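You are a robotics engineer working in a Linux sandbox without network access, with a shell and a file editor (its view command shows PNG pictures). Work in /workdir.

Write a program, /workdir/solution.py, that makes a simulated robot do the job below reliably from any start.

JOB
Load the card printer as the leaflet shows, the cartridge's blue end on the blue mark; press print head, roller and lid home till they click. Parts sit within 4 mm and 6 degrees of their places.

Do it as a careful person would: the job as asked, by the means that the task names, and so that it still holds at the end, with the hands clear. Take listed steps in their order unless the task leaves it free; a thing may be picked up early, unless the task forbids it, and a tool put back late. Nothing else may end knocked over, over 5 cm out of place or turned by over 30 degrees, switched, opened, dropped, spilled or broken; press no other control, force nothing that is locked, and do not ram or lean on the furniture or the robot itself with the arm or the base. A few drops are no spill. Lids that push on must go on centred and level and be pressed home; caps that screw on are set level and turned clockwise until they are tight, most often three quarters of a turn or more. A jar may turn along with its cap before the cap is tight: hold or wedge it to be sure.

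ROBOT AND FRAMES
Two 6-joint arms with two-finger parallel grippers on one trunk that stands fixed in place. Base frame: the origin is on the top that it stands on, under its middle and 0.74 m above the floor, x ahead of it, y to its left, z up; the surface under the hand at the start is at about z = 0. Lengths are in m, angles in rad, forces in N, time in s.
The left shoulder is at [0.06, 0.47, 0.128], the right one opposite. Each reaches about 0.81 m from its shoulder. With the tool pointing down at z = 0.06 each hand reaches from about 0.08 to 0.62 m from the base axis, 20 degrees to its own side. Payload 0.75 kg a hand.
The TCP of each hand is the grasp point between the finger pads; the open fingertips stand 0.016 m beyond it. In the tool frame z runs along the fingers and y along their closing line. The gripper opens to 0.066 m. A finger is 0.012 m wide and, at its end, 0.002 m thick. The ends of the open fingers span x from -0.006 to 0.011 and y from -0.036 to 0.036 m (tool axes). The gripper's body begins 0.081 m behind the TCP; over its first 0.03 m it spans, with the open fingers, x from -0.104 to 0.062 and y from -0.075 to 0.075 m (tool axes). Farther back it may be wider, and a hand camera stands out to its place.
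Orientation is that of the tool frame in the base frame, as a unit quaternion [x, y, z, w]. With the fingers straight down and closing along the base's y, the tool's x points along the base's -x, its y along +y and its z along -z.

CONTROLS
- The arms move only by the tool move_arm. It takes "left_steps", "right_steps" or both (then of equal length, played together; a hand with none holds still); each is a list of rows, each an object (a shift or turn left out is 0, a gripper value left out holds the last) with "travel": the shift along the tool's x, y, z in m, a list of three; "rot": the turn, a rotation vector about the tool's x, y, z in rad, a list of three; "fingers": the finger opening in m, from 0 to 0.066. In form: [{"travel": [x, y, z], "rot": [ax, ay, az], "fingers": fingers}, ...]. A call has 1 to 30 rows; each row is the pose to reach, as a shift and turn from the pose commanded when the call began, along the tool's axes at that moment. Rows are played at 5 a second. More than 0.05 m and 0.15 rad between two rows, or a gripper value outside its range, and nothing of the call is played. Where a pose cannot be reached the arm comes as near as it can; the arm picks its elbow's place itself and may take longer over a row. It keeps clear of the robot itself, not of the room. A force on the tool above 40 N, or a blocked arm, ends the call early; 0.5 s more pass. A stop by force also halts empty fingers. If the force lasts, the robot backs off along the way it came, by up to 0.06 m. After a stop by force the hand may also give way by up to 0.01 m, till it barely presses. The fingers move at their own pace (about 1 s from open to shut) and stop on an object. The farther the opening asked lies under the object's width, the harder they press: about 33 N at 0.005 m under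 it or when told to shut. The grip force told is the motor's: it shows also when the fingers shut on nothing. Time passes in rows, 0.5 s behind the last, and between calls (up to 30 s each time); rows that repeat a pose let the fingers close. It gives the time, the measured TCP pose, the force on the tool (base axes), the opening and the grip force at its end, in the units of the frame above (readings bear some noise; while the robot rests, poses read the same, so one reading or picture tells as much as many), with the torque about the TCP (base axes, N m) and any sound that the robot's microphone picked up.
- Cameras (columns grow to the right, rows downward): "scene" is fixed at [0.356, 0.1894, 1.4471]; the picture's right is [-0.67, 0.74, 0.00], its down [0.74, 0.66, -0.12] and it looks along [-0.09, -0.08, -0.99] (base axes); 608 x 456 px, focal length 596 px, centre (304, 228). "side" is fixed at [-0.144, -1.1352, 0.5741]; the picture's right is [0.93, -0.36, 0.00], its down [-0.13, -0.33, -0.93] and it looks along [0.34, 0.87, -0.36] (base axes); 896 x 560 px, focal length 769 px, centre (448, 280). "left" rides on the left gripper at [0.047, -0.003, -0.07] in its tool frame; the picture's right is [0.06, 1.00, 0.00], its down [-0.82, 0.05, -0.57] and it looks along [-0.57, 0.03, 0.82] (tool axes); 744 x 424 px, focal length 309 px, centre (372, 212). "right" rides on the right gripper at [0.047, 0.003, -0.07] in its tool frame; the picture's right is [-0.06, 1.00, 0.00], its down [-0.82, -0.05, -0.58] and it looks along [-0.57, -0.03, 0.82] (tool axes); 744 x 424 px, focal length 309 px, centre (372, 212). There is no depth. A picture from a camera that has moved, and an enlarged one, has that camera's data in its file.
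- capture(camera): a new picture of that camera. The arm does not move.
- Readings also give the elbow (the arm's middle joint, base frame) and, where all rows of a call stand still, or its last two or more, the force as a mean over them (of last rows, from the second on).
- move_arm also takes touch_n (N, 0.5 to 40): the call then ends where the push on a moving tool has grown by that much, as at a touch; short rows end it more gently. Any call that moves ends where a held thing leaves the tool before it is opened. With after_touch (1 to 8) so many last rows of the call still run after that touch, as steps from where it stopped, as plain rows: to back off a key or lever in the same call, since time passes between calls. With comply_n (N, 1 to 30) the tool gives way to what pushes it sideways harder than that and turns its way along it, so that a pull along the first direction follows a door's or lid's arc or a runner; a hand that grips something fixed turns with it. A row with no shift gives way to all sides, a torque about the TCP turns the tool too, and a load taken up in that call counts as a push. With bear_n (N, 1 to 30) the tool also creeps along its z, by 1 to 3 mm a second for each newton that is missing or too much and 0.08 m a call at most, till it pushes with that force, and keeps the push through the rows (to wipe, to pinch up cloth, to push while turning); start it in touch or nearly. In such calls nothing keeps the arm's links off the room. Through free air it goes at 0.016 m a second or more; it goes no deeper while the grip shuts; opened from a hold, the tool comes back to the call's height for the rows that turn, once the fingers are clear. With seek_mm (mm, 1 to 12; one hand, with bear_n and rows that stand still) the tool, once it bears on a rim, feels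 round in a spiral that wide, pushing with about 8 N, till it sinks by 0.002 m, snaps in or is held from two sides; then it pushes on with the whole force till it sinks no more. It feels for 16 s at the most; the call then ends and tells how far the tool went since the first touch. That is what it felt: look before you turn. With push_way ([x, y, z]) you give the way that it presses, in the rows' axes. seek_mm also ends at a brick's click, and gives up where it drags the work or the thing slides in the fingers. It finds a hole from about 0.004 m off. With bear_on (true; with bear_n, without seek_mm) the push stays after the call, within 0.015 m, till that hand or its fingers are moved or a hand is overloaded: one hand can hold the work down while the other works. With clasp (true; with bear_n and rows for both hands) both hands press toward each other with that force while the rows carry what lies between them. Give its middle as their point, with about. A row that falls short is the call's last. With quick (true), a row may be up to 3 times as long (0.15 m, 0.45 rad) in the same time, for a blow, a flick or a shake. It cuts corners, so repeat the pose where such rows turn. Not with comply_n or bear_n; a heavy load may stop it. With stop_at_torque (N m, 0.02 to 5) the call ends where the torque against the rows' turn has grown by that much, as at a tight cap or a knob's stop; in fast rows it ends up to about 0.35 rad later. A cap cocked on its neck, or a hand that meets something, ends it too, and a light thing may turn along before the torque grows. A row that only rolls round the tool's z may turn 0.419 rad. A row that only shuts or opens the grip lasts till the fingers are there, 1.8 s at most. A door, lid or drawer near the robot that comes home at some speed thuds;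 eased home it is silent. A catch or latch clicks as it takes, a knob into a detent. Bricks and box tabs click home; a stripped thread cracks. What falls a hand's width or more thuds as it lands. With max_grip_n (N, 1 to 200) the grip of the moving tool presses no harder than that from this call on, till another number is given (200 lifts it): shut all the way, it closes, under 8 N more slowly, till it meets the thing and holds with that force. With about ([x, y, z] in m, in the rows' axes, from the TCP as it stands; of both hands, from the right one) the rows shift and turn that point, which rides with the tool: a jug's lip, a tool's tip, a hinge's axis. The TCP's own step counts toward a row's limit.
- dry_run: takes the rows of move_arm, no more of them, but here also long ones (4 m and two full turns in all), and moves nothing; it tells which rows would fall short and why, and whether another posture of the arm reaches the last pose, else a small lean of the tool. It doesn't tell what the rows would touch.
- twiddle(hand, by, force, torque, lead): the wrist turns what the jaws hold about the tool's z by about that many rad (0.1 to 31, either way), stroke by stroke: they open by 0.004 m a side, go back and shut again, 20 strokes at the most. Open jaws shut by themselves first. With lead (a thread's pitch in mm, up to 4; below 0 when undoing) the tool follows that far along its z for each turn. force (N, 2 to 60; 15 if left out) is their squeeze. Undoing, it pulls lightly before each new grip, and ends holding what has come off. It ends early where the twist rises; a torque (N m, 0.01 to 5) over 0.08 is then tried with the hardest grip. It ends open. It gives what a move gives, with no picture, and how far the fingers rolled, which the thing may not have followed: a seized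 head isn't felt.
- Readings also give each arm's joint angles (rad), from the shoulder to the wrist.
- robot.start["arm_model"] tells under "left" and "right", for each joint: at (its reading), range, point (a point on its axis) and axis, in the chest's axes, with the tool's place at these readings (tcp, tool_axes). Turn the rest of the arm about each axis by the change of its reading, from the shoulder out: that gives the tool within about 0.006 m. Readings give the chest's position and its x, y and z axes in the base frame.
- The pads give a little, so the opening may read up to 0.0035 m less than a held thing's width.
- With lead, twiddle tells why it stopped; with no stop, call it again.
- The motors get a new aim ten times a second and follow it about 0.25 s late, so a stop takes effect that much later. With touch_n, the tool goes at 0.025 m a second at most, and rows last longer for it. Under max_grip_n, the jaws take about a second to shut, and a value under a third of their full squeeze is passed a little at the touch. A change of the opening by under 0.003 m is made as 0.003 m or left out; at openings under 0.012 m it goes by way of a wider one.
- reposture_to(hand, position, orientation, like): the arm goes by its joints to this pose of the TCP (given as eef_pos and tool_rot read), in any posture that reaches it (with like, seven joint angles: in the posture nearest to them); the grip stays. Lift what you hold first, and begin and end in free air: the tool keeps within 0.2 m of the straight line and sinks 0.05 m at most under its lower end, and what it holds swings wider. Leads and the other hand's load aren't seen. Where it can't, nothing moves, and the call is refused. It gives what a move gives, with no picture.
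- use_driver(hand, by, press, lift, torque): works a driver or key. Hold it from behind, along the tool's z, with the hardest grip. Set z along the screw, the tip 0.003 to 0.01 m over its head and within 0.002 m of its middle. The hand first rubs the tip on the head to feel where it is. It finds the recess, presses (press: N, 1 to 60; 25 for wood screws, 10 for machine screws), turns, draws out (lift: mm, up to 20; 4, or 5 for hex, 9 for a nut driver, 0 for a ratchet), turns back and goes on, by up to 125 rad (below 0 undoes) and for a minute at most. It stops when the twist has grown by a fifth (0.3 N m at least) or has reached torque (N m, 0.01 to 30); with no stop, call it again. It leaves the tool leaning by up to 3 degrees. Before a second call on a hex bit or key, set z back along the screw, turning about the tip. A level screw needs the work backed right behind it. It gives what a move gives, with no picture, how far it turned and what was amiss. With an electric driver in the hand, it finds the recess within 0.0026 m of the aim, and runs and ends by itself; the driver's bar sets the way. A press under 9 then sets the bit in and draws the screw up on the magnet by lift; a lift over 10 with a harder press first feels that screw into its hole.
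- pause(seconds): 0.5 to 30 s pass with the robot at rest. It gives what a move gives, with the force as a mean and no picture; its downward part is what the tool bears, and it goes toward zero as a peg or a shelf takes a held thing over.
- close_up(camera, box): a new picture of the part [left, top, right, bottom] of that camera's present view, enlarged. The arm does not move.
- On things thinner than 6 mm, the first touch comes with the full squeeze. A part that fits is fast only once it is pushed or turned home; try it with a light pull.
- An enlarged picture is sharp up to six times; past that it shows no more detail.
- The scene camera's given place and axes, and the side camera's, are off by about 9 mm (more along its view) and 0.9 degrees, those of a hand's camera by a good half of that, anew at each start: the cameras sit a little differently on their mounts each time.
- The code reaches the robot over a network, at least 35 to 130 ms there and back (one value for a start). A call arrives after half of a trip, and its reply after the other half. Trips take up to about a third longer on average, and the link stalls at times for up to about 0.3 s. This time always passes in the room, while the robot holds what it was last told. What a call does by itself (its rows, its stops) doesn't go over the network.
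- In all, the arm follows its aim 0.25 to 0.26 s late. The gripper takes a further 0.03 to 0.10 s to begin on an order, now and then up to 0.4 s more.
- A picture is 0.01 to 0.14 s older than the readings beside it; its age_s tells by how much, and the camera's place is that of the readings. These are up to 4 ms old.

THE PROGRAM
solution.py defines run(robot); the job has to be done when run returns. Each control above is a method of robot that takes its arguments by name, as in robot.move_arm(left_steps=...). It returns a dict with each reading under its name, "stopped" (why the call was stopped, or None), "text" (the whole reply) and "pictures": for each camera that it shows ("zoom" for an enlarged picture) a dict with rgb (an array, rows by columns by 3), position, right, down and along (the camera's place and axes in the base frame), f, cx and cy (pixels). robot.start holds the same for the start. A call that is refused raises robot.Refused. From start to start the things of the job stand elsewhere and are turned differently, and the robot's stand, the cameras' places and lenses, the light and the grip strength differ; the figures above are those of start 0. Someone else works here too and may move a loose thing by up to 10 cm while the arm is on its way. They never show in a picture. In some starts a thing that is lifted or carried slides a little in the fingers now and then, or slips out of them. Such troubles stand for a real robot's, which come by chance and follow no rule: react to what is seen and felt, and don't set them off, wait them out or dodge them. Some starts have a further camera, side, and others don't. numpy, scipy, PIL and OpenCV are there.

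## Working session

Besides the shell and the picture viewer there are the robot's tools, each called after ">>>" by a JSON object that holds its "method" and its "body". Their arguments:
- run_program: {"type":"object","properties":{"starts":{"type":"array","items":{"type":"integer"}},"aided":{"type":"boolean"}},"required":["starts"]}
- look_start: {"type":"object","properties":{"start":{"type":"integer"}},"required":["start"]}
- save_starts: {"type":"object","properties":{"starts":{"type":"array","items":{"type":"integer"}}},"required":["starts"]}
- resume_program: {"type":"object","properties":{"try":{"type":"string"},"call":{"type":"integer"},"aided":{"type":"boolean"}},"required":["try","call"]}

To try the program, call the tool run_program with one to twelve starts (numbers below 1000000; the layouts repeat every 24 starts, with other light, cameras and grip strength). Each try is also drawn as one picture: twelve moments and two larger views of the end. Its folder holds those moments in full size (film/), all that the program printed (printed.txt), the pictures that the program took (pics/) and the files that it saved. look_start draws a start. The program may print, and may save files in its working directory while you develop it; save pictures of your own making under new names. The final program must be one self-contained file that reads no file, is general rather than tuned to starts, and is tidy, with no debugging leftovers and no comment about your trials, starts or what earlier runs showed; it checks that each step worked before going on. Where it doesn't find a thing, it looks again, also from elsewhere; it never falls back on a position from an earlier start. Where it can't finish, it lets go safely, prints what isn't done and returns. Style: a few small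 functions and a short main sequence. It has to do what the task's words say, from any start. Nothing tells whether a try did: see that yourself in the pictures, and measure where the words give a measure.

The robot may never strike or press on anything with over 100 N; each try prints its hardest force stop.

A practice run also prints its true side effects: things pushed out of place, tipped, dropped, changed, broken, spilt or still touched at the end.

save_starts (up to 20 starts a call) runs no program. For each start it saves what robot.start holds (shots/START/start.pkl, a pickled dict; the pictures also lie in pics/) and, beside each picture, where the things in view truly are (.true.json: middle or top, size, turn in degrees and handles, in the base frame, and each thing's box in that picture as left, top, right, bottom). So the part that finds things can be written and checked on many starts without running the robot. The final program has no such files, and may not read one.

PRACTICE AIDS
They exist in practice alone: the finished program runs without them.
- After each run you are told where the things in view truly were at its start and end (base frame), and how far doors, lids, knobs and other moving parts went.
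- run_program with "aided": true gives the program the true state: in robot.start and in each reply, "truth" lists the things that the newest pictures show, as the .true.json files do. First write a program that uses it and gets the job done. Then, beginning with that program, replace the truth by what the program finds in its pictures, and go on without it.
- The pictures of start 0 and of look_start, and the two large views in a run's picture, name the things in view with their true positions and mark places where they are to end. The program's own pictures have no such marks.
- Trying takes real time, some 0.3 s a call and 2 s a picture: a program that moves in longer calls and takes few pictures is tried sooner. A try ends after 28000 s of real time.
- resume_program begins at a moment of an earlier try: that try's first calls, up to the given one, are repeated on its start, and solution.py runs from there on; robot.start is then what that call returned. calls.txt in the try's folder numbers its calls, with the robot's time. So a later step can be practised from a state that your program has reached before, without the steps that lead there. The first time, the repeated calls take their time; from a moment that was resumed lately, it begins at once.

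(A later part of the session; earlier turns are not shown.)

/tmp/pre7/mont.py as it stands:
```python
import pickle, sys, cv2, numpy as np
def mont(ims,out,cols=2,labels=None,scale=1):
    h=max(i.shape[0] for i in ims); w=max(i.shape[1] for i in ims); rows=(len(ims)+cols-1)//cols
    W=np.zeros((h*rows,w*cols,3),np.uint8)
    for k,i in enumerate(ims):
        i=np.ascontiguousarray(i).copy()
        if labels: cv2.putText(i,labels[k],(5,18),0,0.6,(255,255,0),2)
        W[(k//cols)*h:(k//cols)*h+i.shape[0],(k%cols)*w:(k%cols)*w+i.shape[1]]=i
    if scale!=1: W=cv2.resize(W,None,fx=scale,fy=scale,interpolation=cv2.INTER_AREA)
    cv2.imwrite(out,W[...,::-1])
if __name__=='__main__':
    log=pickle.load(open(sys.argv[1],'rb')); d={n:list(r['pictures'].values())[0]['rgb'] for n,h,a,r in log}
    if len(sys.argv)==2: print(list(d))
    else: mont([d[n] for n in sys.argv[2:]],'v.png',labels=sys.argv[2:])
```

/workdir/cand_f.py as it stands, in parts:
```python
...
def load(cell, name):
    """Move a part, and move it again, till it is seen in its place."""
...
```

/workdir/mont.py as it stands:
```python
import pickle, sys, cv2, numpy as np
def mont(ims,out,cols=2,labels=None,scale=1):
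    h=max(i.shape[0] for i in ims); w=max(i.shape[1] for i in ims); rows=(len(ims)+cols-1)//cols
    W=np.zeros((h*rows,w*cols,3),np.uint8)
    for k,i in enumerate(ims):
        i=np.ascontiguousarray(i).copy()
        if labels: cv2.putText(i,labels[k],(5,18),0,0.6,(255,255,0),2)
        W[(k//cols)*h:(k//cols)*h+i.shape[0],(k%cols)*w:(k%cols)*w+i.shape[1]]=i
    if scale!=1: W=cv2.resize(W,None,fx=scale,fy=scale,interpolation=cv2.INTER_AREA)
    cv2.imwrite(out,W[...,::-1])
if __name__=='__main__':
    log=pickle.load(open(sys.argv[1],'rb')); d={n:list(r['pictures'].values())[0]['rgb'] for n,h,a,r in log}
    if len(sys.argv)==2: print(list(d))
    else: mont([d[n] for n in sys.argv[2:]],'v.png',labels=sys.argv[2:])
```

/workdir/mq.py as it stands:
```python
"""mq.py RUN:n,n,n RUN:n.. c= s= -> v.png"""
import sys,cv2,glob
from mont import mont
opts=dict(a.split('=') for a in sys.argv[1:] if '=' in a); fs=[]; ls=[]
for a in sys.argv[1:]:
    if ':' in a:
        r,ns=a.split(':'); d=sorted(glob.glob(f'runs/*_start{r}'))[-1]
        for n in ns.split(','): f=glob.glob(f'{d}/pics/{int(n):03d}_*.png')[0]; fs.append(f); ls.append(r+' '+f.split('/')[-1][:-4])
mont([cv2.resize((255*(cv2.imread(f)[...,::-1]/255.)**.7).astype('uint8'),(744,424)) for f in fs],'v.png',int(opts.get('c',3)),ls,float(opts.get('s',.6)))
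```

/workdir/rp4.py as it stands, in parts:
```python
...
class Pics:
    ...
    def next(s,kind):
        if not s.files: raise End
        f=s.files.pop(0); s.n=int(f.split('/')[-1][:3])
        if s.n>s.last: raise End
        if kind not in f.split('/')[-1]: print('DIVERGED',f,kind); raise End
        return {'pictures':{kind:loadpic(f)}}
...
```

View /workdir/runs/064_start56955/film.png

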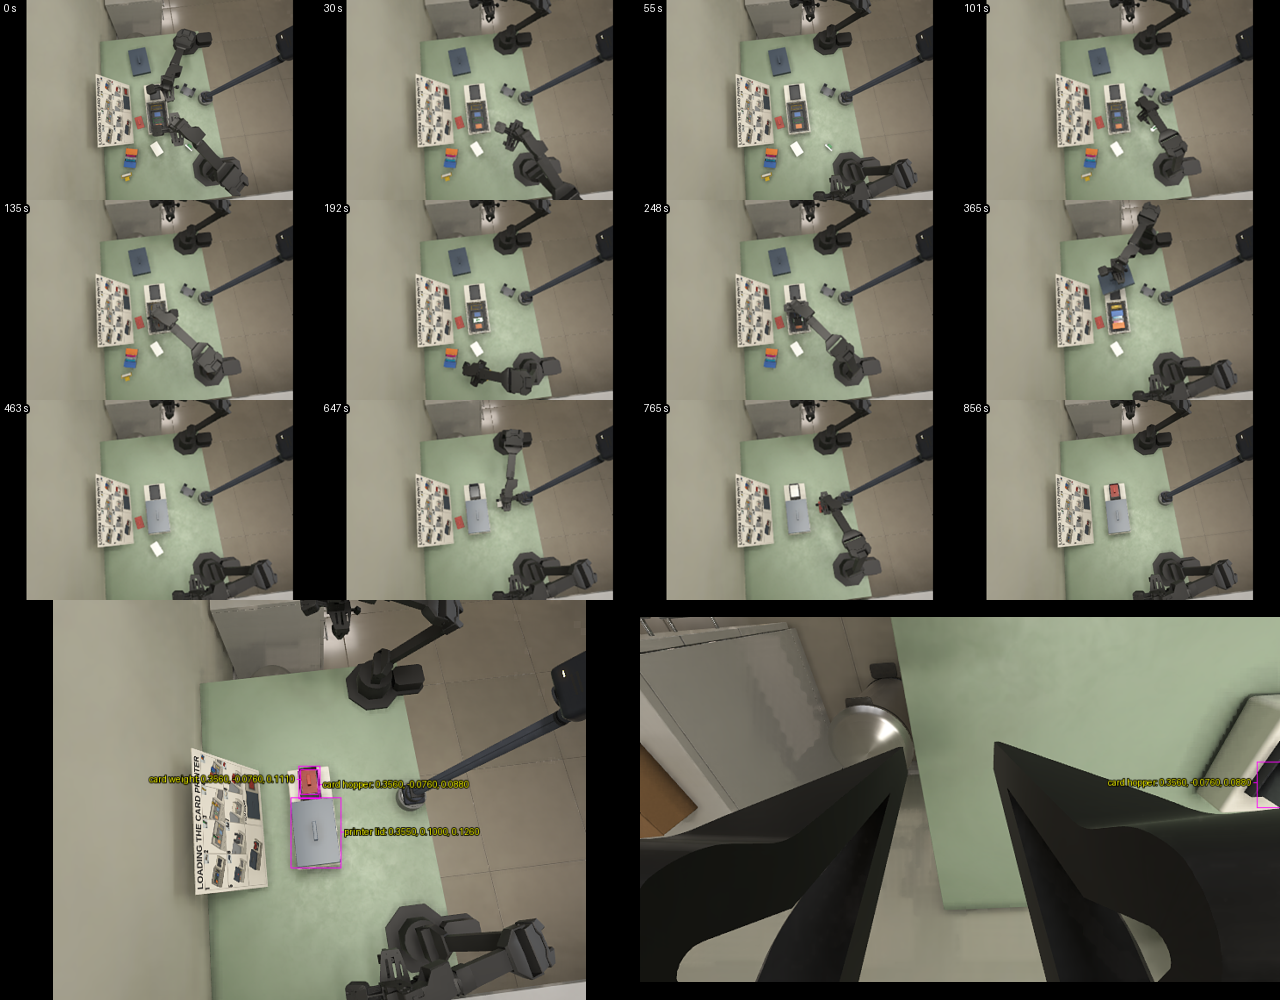

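View /workdir/runs/064_start484400/film.png

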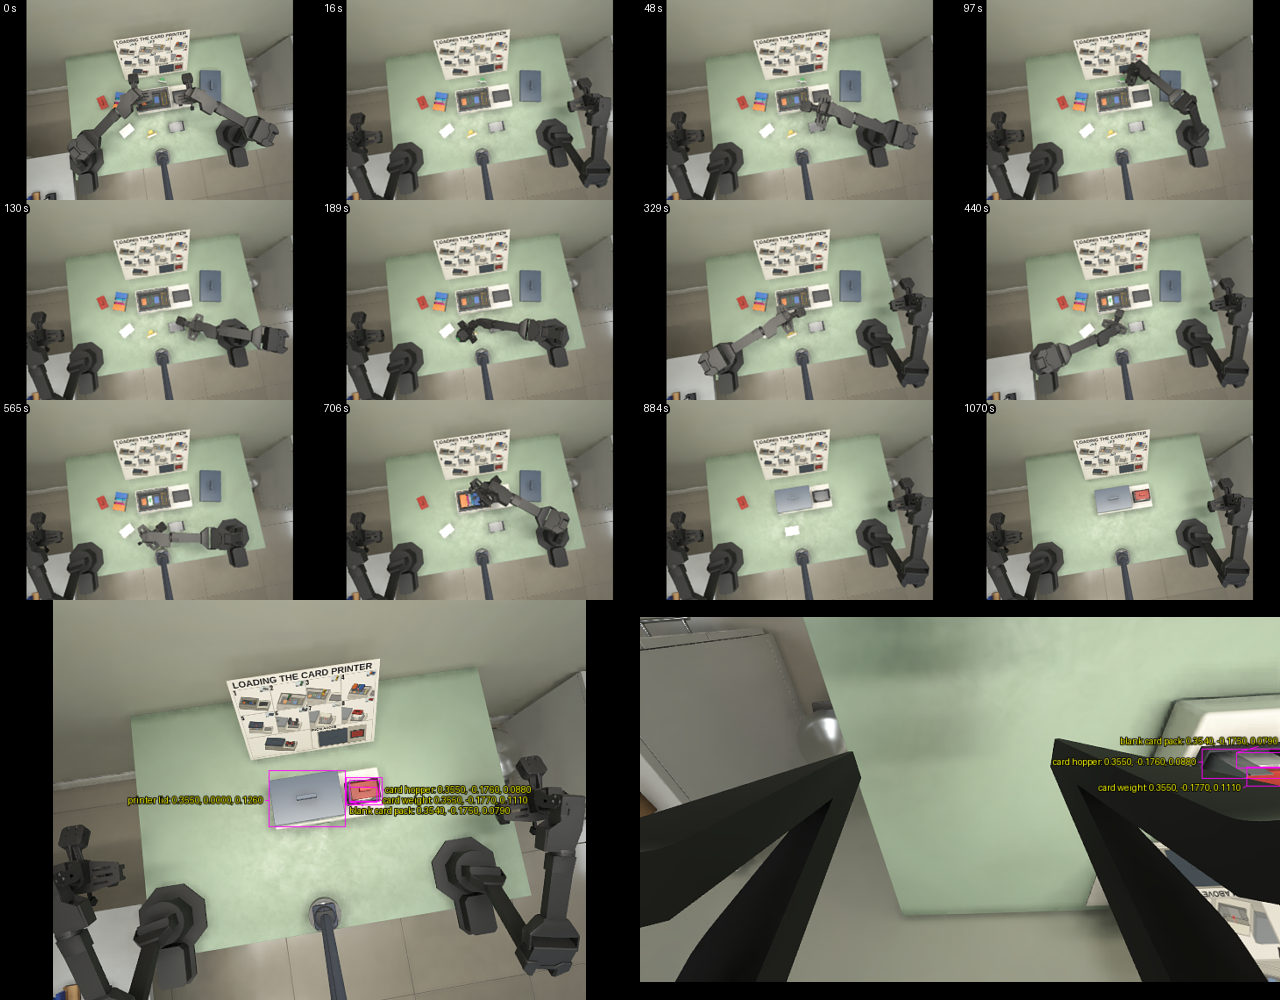

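```bash
cd /workdir && python3 mq.py 624391:163,169,178,183 666136:351,354,364,367 765866:42,47,50,54 912551:56,58,68,76 912551:113,117,126,130 912551:253,256,267,270 c=4 s=.62 && cp v.png v1.png && python3 mq.py 983274:401,404,410,414 264029:109,115,123,133 264029:194,200,210,213 803500:41,44,57,63 803500:227,230,234,238 803500:313,319,329,332 c=4 s=.62 && cp v.png v2.png && python3 mq.py 56955:205,209 484400:261,266 879816:262,267 c=2 s=1
```

```text
(no output)
```

View /workdir/v1.png

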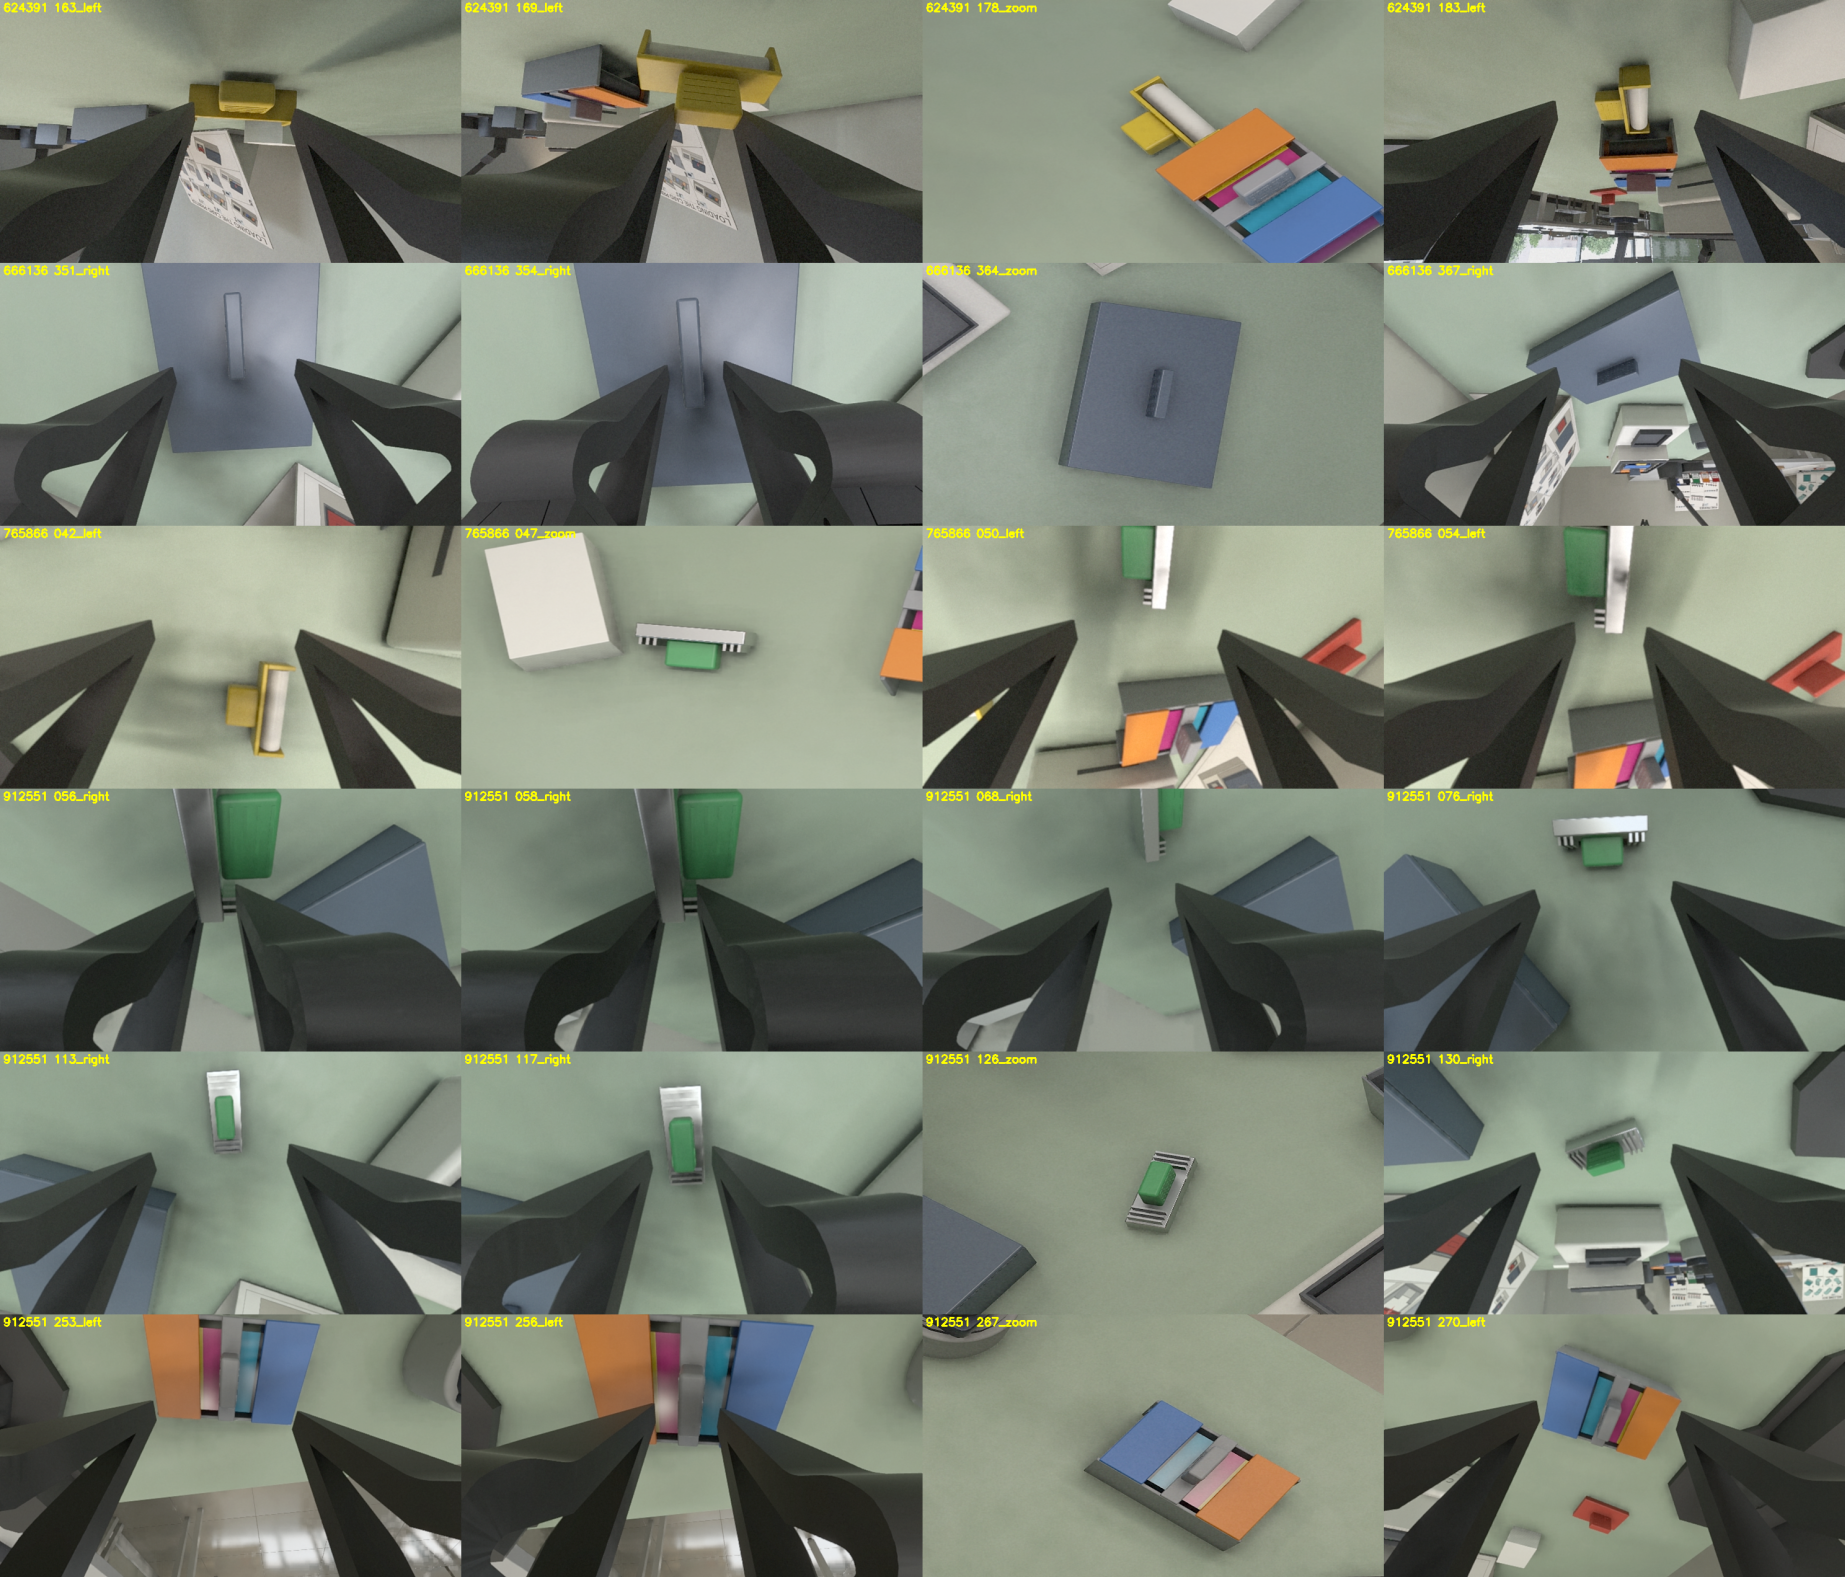

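View /workdir/v2.png

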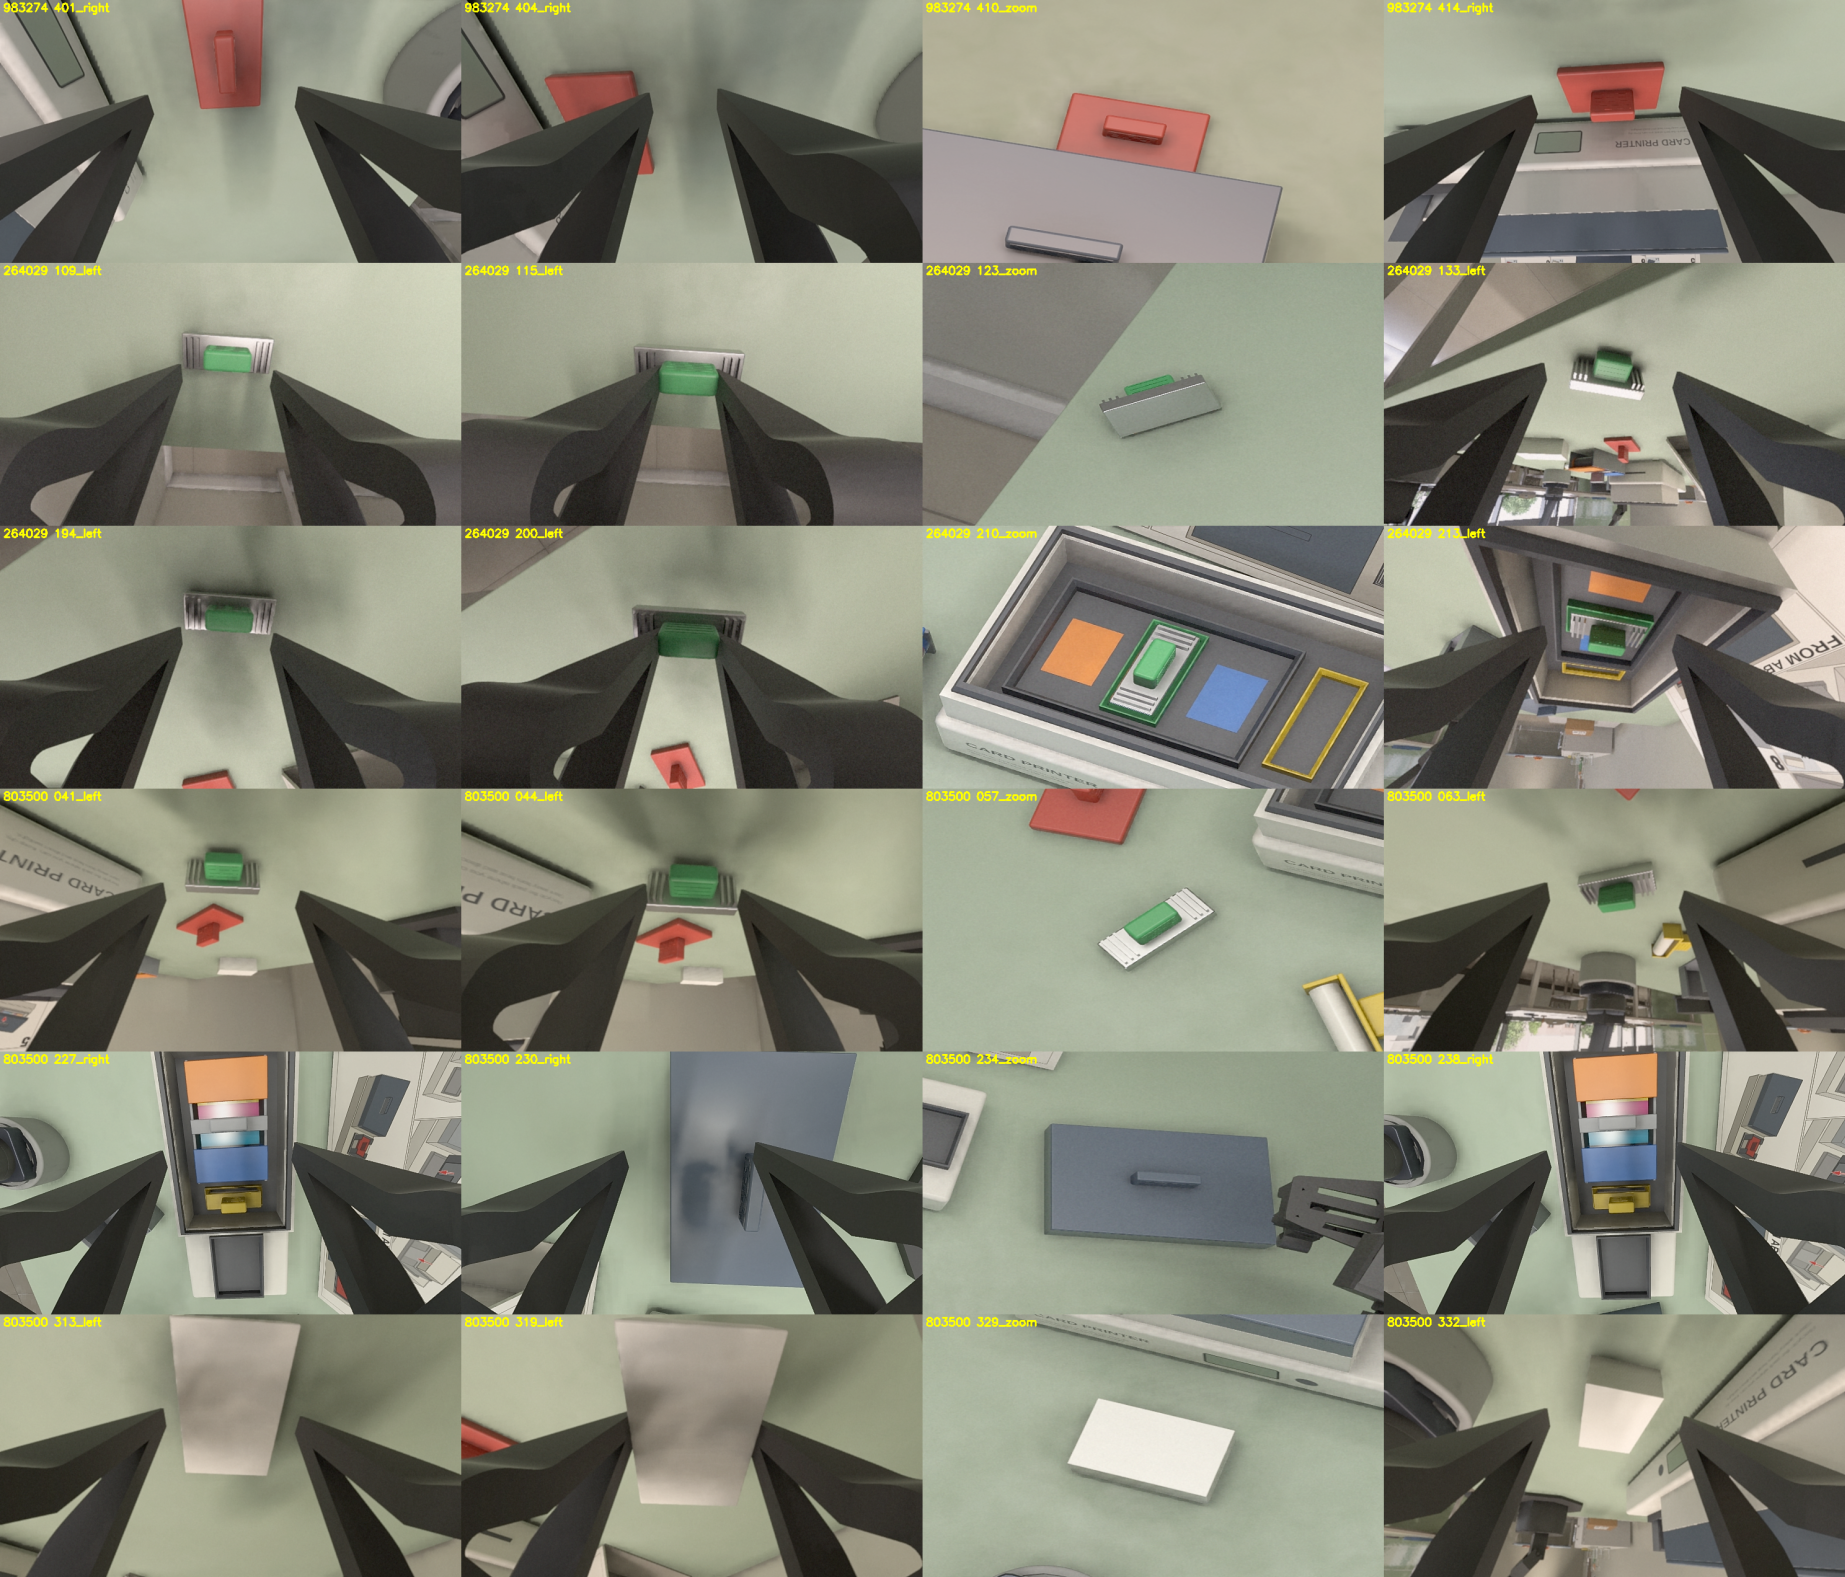

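View /workdir/v.png

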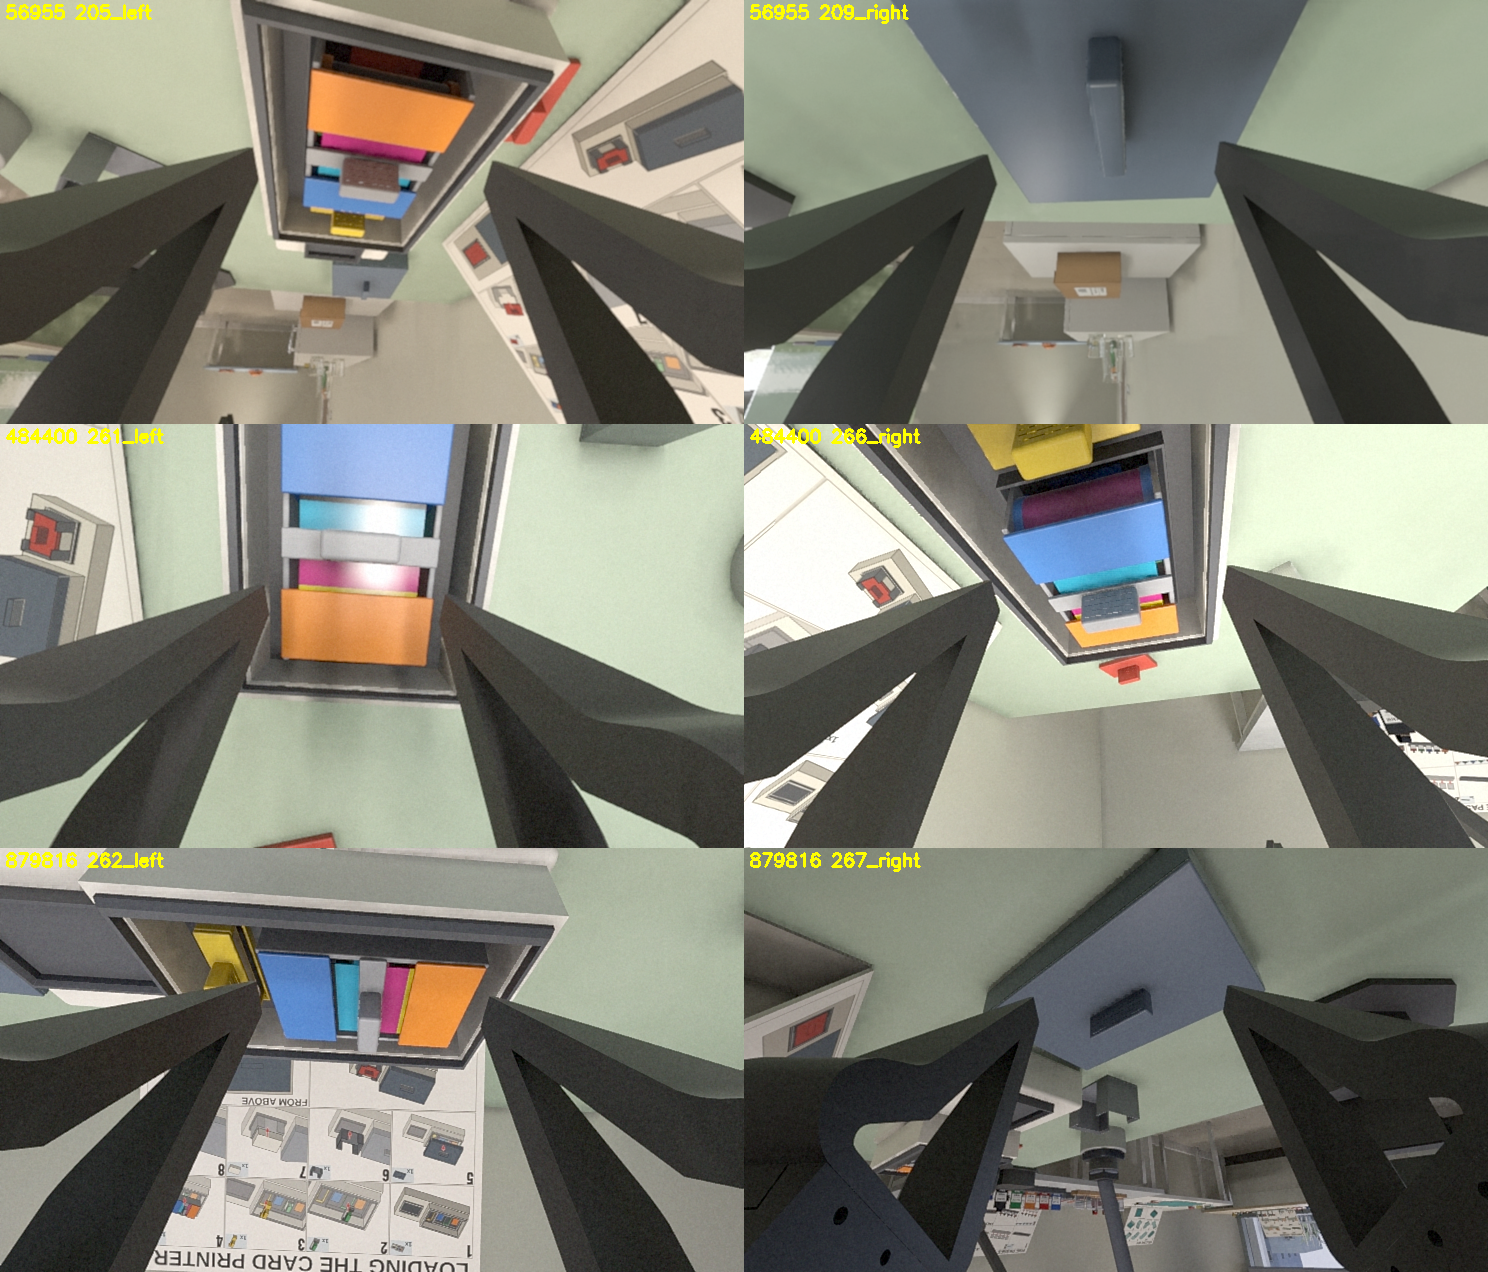

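```bash
cd /workdir && python3 - <<'E'
import glob,json
def show(st,a,b):
    d=sorted(glob.glob(f'runs/*_start{st}'))[-1]
    calls=[l.split() for l in open(d+'/calls.txt')]
    fs=iter(f for f in sorted(glob.glob(d+'/pics/*.json')) if '/000_' not in f); on=False; t=0; o=[]
    for c in calls:
        dt=float(c[1])-t; t=float(c[1])
        if c[-1] in('capture','close_up'):
            f=next(fs); n=int(f.split('/')[-1][:3]); on=on or n==a
            if on: o.append(f'[{n} z{json.load(open(f))["position"][2]:.3f}]')
            if n>=b: break
        elif on: o.append(f'{dt:.1f}')
    print(st,*o)
for x in ((666136,354,363),(912551,117,125),(912551,256,266),(803500,44,56),(264029,200,244),(666136,174,183)): show(*x)
E
ls runs/064_start264029/pics | grep png | awk -F_ '$1>212 && $1<246' | tr '\n' ' '
```

```text
666136 [354 z0.156] 2.2 1.5 1.2 2.0 2.2 1.7 1.8 4.2 [363 z1.219]
912551 [117 z0.130] 2.3 1.5 1.2 2.3 2.2 1.7 3.5 [125 z1.159]
912551 [256 z0.152] 2.3 1.7 1.2 2.2 2.2 2.0 1.9 8.4 3.4 [266 z1.159]
803500 [44 z0.085] 2.3 1.7 1.2 2.0 2.2 1.9 1.6 6.8 [56 z1.165]
264029 [200 z0.180] 10.1 5.9 2.2 1.8 1.7 6.8 1.3 [209 z1.118] [210 z1.118] 13.7 6.7 [213 z0.166] 31.7 [216 z0.221] 1.6 [218 z0.212] 31.5 1.4 [222 z0.178] 2.3 1.6 1.1 1.8 [227 z0.215] 1.9 [229 z0.223] 2.0 [231 z0.178] 2.2 2.2 [234 z0.168] 2.0 [236 z0.157] 1.4 1.2 1.1 1.2 1.1 1.4 1.8 [244 z0.211]
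666136 [174 z0.146] 2.2 1.6 1.2 1.7 [179 z0.188] 11.9 4.5 [183 z0.257]
213_left.png 216_left.png 218_left.png 222_left.png 227_left.png 229_left.png 231_left.png 234_left.png 236_left.png 244_left.png 
```

```bash
cd /workdir; cmp solution.py cand_f.py && sed -n 1,30p solution.py; grep -n "#" solution.py; grep -n -E "open\(|print\(|import " solution.py
```

```text
"""Load the card printer: print head, roller, cartridge, lid, hopper, card pack, weight."""
import collections
import contextlib
import functools
import itertools
import re

import cv2
import numpy as np
from numpy.linalg import inv, norm
from scipy.spatial.transform import Rotation

MM, DEG = 1e-3, np.pi / 180
EYE = np.eye(4)


# ---------------------------------------------------------------- poses and kinematics

def shift(x=0., y=0., z=0.):
    T = np.eye(4)
    T[:3, 3] = x, y, z
    return T


def turn(axis, angle):
    i, j = (axis + 1) % 3, (axis + 2) % 3
    T = np.eye(4)
    T[i, i] = T[j, j] = np.cos(angle)
    T[j, i] = np.sin(angle)
    T[i, j] = -T[j, i]
17:# ---------------------------------------------------------------- poses and kinematics
154:# ---------------------------------------------------------------- what the things look like
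156:# Bounds on log(red / green), log(green / blue) and log(brightness / the table's), after white balance.
385:# How a part may rest other than upright: the axis that it is turned about, by how much, and how rare that is.
416:# ---------------------------------------------------------------- finding things in pictures
664:# ---------------------------------------------------------------- where everything is
759:# ---------------------------------------------------------------- moving a soft arm
883:# ---------------------------------------------------------------- looking
1260:# ---------------------------------------------------------------- planning
1266:# The parts in the leaflet's order: what takes each, where, how deep it goes in, the grip it bears, whether it clicks.
1277:# Where each can be held: the axis that the pads close along, their place and the thickness there (mm), and a cost.
1300:# In a tight place the hand may come in askew; a narrow part then swings into line with the pads as they close.
1531:# ---------------------------------------------------------------- the job
1533:# Where the left hand looks around from (the right one mirrors it): x, y, heading and lean.
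1601:    rests = RESTS[name] if name == 'pack' else RESTS[name][:1]  # The pack also fits into the hopper on its side.
2:import collections
3:import contextlib
4:import functools
5:import itertools
6:import re
8:import cv2
9:import numpy as np
10:from numpy.linalg import inv, norm
11:from scipy.spatial.transform import Rotation
1913:        print(f'Not loaded: {", ".join(to_load)} ({reason}).')
```

>>> {"method": "run_program", "body": {"starts": [498299,553742,210231,803393,572563]}}

```text
start 498299: the program ran to its end; ended at 1122 s after 433 calls; force stops 0; side effects: none; picture: runs/065_start498299/film.png
truly, at the start (base frame, m): ribbon cartridge middle [0.446, 0.216, 0.031], turned 89.0 degrees; card hopper middle [0.224, -0.337, 0.028], turned -95.0 degrees; blank card pack middle [0.373, 0.412, 0.015], turned -174.0 degrees; card weight middle [0.29, 0.269, 0.017], turned 3.0 degrees; print head middle [0.603, 0.336, 0.012], turned 178.0 degrees; cleaning roller middle [0.215, 0.156, 0.01], turned -16.0 degrees; printer lid middle [0.542, -0.419, 0.028], turned -11.0 degrees; card printer middle [0.355, -0.065, 0.053], turned -90.0 degrees; card printer leaflet middle [0.621, -0.068, 0.133], turned -89.0 degrees
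truly, at the end (base frame, m): card hopper middle [0.355, -0.175, 0.088], turned 90.0 degrees; blank card pack middle [0.355, -0.174, 0.079], turned 90.0 degrees; card weight middle [0.354, -0.174, 0.111], turned 90.0 degrees; print head middle [0.355, 0.02, 0.075], turned 90.0 degrees; cleaning roller middle [0.355, -0.068, 0.082], turned -90.0 degrees; printer lid middle [0.355, 0.0, 0.126], turned 90.0 degrees

start 553742: the program ran to its end; ended at 919 s after 379 calls; force stops 0; side effects: none; picture: runs/065_start553742/film.png
truly, at the start (base frame, m): ribbon cartridge middle [0.362, 0.231, 0.031], turned -17.0 degrees; card hopper middle [0.193, -0.12, 0.028], turned -27.0 degrees; blank card pack middle [0.093, 0.312, 0.015], turned -180.0 degrees; card weight middle [0.351, 0.358, 0.017], turned -139.0 degrees; print head middle [0.509, 0.302, 0.012], turned -128.0 degrees; cleaning roller middle [0.15, 0.14, 0.01], turned -166.0 degrees; printer lid middle [0.593, -0.418, 0.028], turned 116.0 degrees; card printer middle [0.355, -0.065, 0.053], turned -90.0 degrees; card printer leaflet middle [0.619, -0.027, 0.133], turned -93.0 degrees
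truly, at the end (base frame, m): ribbon cartridge middle [0.355, 0.02, 0.091], turned -90.0 degrees; card hopper middle [0.355, -0.176, 0.088], turned 90.0 degrees; blank card pack middle [0.356, -0.176, 0.079], turned 90.0 degrees; card weight middle [0.356, -0.176, 0.111], turned 89.0 degrees; print head middle [0.355, 0.02, 0.075], turned 90.0 degrees; cleaning roller middle [0.355, -0.068, 0.082], turned 90.0 degrees; printer lid middle [0.355, 0.0, 0.126], turned -90.0 degrees

start 210231: the program ran to its end; ended at 1132 s after 412 calls; force stops 0; side effects: none; picture: runs/065_start210231/film.png
truly, at the start (base frame, m): ribbon cartridge middle [0.236, 0.31, 0.031], turned 54.0 degrees; card hopper middle [0.065, -0.251, 0.028], turned 121.0 degrees; blank card pack middle [0.206, 0.053, 0.015], turned -142.0 degrees; card weight middle [0.469, 0.193, 0.017], turned 104.0 degrees; print head middle [0.489, -0.053, 0.012], turned -154.0 degrees; cleaning roller middle [0.293, 0.177, 0.01], turned -111.0 degrees; printer lid middle [0.537, -0.42, 0.028], turned 0.0 degrees; card printer middle [0.355, -0.065, 0.053], turned -90.0 degrees; card printer leaflet middle [0.631, -0.064, 0.133], turned -91.0 degrees
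truly, at the end (base frame, m): ribbon cartridge middle [0.355, 0.02, 0.091], turned -90.0 degrees; card hopper middle [0.355, -0.176, 0.088], turned -90.0 degrees; blank card pack middle [0.355, -0.175, 0.079], turned -90.0 degrees; card weight middle [0.355, -0.175, 0.111], turned 90.0 degrees; print head middle [0.355, 0.02, 0.075], turned 90.0 degrees; cleaning roller middle [0.355, -0.068, 0.082], turned -90.0 degrees; printer lid middle [0.355, 0.0, 0.126], turned 90.0 degrees

start 803393: the program ran to its end; ended at 1185 s after 462 calls; force stops 0; side effects: none; picture: runs/065_start803393/film.png
truly, at the start (base frame, m): ribbon cartridge middle [0.09, 0.196, 0.031], turned -61.0 degrees; card hopper middle [0.296, -0.251, 0.028], turned -18.0 degrees; blank card pack middle [0.411, 0.528, 0.015], turned 45.0 degrees; card weight middle [0.582, 0.37, 0.017], turned 170.0 degrees; print head middle [0.132, 0.044, 0.012], turned -28.0 degrees; cleaning roller middle [0.493, 0.095, 0.01], turned -172.0 degrees; printer lid middle [0.564, -0.304, 0.028], turned -36.0 degrees; card printer middle [0.355, 0.035, 0.053], turned -90.0 degrees; card printer leaflet middle [0.634, 0.04, 0.133], turned -90.0 degrees
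truly, at the end (base frame, m): ribbon cartridge middle [0.355, 0.12, 0.091], turned -90.0 degrees; card hopper middle [0.355, -0.076, 0.088], turned 90.0 degrees; blank card pack middle [0.356, -0.075, 0.079], turned 89.0 degrees; card weight middle [0.355, -0.078, 0.111], turned 90.0 degrees; print head middle [0.355, 0.12, 0.075], turned -89.0 degrees; cleaning roller middle [0.355, 0.032, 0.082], turned 90.0 degrees; printer lid middle [0.355, 0.1, 0.126], turned 90.0 degrees

start 572563: the program ran to its end; ended at 1025 s after 443 calls; force stops 0; side effects: none; picture: runs/065_start572563/film.png
truly, at the start (base frame, m): ribbon cartridge middle [0.406, 0.334, 0.031], turned 56.0 degrees; card hopper middle [0.151, -0.106, 0.028], turned 150.0 degrees; blank card pack middle [0.264, 0.466, 0.015], turned 101.0 degrees; card weight middle [0.13, 0.044, 0.017], turned 68.0 degrees; print head middle [0.483, 0.189, 0.012], turned 43.0 degrees; cleaning roller middle [0.127, 0.309, 0.01], turned 127.0 degrees; printer lid middle [0.363, -0.332, 0.028], turned -166.0 degrees; card printer middle [0.355, 0.035, 0.053], turned -90.0 degrees
truly, at the end (base frame, m): ribbon cartridge middle [0.355, 0.121, 0.091], turned -90.0 degrees; card hopper middle [0.354, -0.075, 0.088], turned 90.0 degrees; blank card pack middle [0.354, -0.074, 0.079], turned 90.0 degrees; card weight middle [0.355, -0.076, 0.111], turned -89.0 degrees; print head middle [0.355, 0.12, 0.075], turned -90.0 degrees; cleaning roller middle [0.355, 0.032, 0.082], turned 90.0 degrees; printer lid middle [0.355, 0.1, 0.126], turned 90.0 degrees
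```

>>> {"method": "run_program", "body": {"starts": [829940,719925,715414,282217,510468]}}

```text
start 829940: the program ran to its end; ended at 949 s after 453 calls; force stops 0; side effects: none; picture: runs/066_start829940/film.png
truly, at the start (base frame, m): ribbon cartridge middle [0.583, 0.387, 0.031], turned -163.0 degrees; card hopper middle [0.189, 0.06, 0.028], turned 122.0 degrees; blank card pack middle [0.355, 0.48, 0.015], turned 40.0 degrees; card weight middle [0.158, 0.234, 0.017], turned 47.0 degrees; print head middle [0.489, 0.121, 0.012], turned 24.0 degrees; cleaning roller middle [0.414, 0.305, 0.01], turned -68.0 degrees; printer lid middle [0.371, -0.312, 0.028], turned -116.0 degrees; card printer middle [0.355, 0.035, 0.053], turned -90.0 degrees; card printer leaflet middle [0.634, 0.04, 0.133], turned -90.0 degrees
truly, at the end (base frame, m): ribbon cartridge middle [0.355, 0.12, 0.091], turned -90.0 degrees; card hopper middle [0.355, -0.076, 0.088], turned 90.0 degrees; blank card pack middle [0.355, -0.075, 0.079], turned 90.0 degrees; card weight middle [0.354, -0.074, 0.111], turned 90.0 degrees; print head middle [0.355, 0.12, 0.075], turned -90.0 degrees; cleaning roller middle [0.355, 0.032, 0.082], turned -90.0 degrees; printer lid middle [0.355, 0.1, 0.126], turned 90.0 degrees

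start 719925: the program ran to its end; ended at 1216 s after 472 calls; force stops 0; side effects: none; picture: runs/066_start719925/film.png
truly, at the start (base frame, m): ribbon cartridge middle [0.347, 0.213, 0.031], turned 149.0 degrees; card hopper middle [0.181, -0.342, 0.028], turned 156.0 degrees; blank card pack middle [0.223, 0.348, 0.015], turned -46.0 degrees; card weight middle [0.437, 0.334, 0.017], turned 1.0 degrees; print head middle [0.116, 0.178, 0.012], turned 107.0 degrees; cleaning roller middle [0.024, 0.249, 0.01], turned -23.0 degrees; printer lid middle [0.36, -0.392, 0.028], turned -93.0 degrees; card printer middle [0.255, -0.065, 0.053], turned -90.0 degrees; card printer leaflet middle [0.534, -0.06, 0.133], turned -90.0 degrees
truly, at the end (base frame, m): ribbon cartridge middle [0.255, 0.02, 0.091], turned -90.0 degrees; card hopper middle [0.255, -0.176, 0.088], turned 90.0 degrees; blank card pack middle [0.255, -0.176, 0.079], turned -90.0 degrees; card weight middle [0.253, -0.176, 0.111], turned -90.0 degrees; print head middle [0.255, 0.02, 0.075], turned 90.0 degrees; cleaning roller middle [0.255, -0.068, 0.082], turned 90.0 degrees; printer lid middle [0.255, 0.0, 0.126], turned 90.0 degrees

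start 715414: the program ran to its end; ended at 813 s after 389 calls; force stops 0; side effects: none; picture: runs/066_start715414/film.png
truly, at the start (base frame, m): ribbon cartridge middle [0.402, 0.19, 0.031], turned -27.0 degrees; card hopper middle [0.289, -0.442, 0.028], turned -10.0 degrees; blank card pack middle [0.147, 0.246, 0.015], turned 28.0 degrees; card weight middle [0.547, 0.276, 0.017], turned -70.0 degrees; print head middle [0.16, 0.099, 0.012], turned 77.0 degrees; cleaning roller middle [0.294, 0.308, 0.01], turned 156.0 degrees; printer lid middle [0.506, -0.421, 0.028], turned -137.0 degrees; card printer middle [0.355, -0.065, 0.053], turned -90.0 degrees; card printer leaflet middle [0.629, -0.046, 0.133], turned -89.0 degrees
truly, at the end (base frame, m): ribbon cartridge middle [0.356, 0.02, 0.091], turned -90.0 degrees; card hopper middle [0.356, -0.176, 0.088], turned -90.0 degrees; blank card pack middle [0.355, -0.176, 0.079], turned 90.0 degrees; card weight middle [0.357, -0.176, 0.111], turned -90.0 degrees; print head middle [0.355, 0.02, 0.075], turned 90.0 degrees; cleaning roller middle [0.355, -0.068, 0.082], turned -90.0 degrees; printer lid middle [0.355, 0.0, 0.126], turned -90.0 degrees

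start 282217: the program ran to its end; ended at 874 s after 389 calls; force stops 0; side effects: none; picture: runs/066_start282217/film.png
truly, at the start (base frame, m): ribbon cartridge middle [0.411, 0.225, 0.031], turned -83.0 degrees; card hopper middle [0.188, -0.2, 0.028], turned 140.0 degrees; blank card pack middle [0.167, 0.267, 0.015], turned 108.0 degrees; card weight middle [0.323, 0.387, 0.017], turned 88.0 degrees; print head middle [0.171, 0.147, 0.012], turned 83.0 degrees; cleaning roller middle [0.184, -0.05, 0.01], turned -40.0 degrees; printer lid middle [0.487, -0.388, 0.028], turned 79.0 degrees; card printer middle [0.355, -0.065, 0.053], turned -90.0 degrees; card printer leaflet middle [0.605, -0.036, 0.133], turned -87.0 degrees
truly, at the end (base frame, m): ribbon cartridge middle [0.356, 0.02, 0.091], turned -90.0 degrees; card hopper middle [0.356, -0.175, 0.088], turned -90.0 degrees; blank card pack middle [0.355, -0.174, 0.079], turned -90.0 degrees; card weight middle [0.354, -0.174, 0.111], turned 90.0 degrees; print head middle [0.355, 0.02, 0.075], turned 90.0 degrees; cleaning roller middle [0.355, -0.068, 0.082], turned -90.0 degrees; printer lid middle [0.355, 0.0, 0.126], turned -90.0 degrees

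start 510468: the program ran to its end; ended at 1050 s after 421 calls; force stops 0; side effects: none; picture: runs/066_start510468/film.png
truly, at the start (base frame, m): ribbon cartridge middle [0.329, 0.295, 0.031], turned 166.0 degrees; card hopper middle [0.178, -0.229, 0.028], turned 36.0 degrees; blank card pack middle [0.152, 0.044, 0.015], turned 149.0 degrees; card weight middle [0.568, 0.328, 0.017], turned -153.0 degrees; print head middle [0.47, 0.191, 0.012], turned -10.0 degrees; cleaning roller middle [0.244, 0.496, 0.01], turned 148.0 degrees; printer lid middle [0.362, -0.442, 0.028], turned -31.0 degrees; card printer middle [0.355, -0.015, 0.053], turned -90.0 degrees; card printer leaflet middle [0.613, -0.037, 0.133], turned -87.0 degrees
truly, at the end (base frame, m): ribbon cartridge middle [0.355, 0.069, 0.091], turned -90.0 degrees; card hopper middle [0.356, -0.125, 0.088], turned -90.0 degrees; blank card pack middle [0.356, -0.125, 0.079], turned 90.0 degrees; card weight middle [0.356, -0.126, 0.111], turned -90.0 degrees; print head middle [0.355, 0.07, 0.075], turned 90.0 degrees; cleaning roller middle [0.355, -0.018, 0.082], turned -90.0 degrees; printer lid middle [0.355, 0.05, 0.126], turned -90.0 degrees
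```

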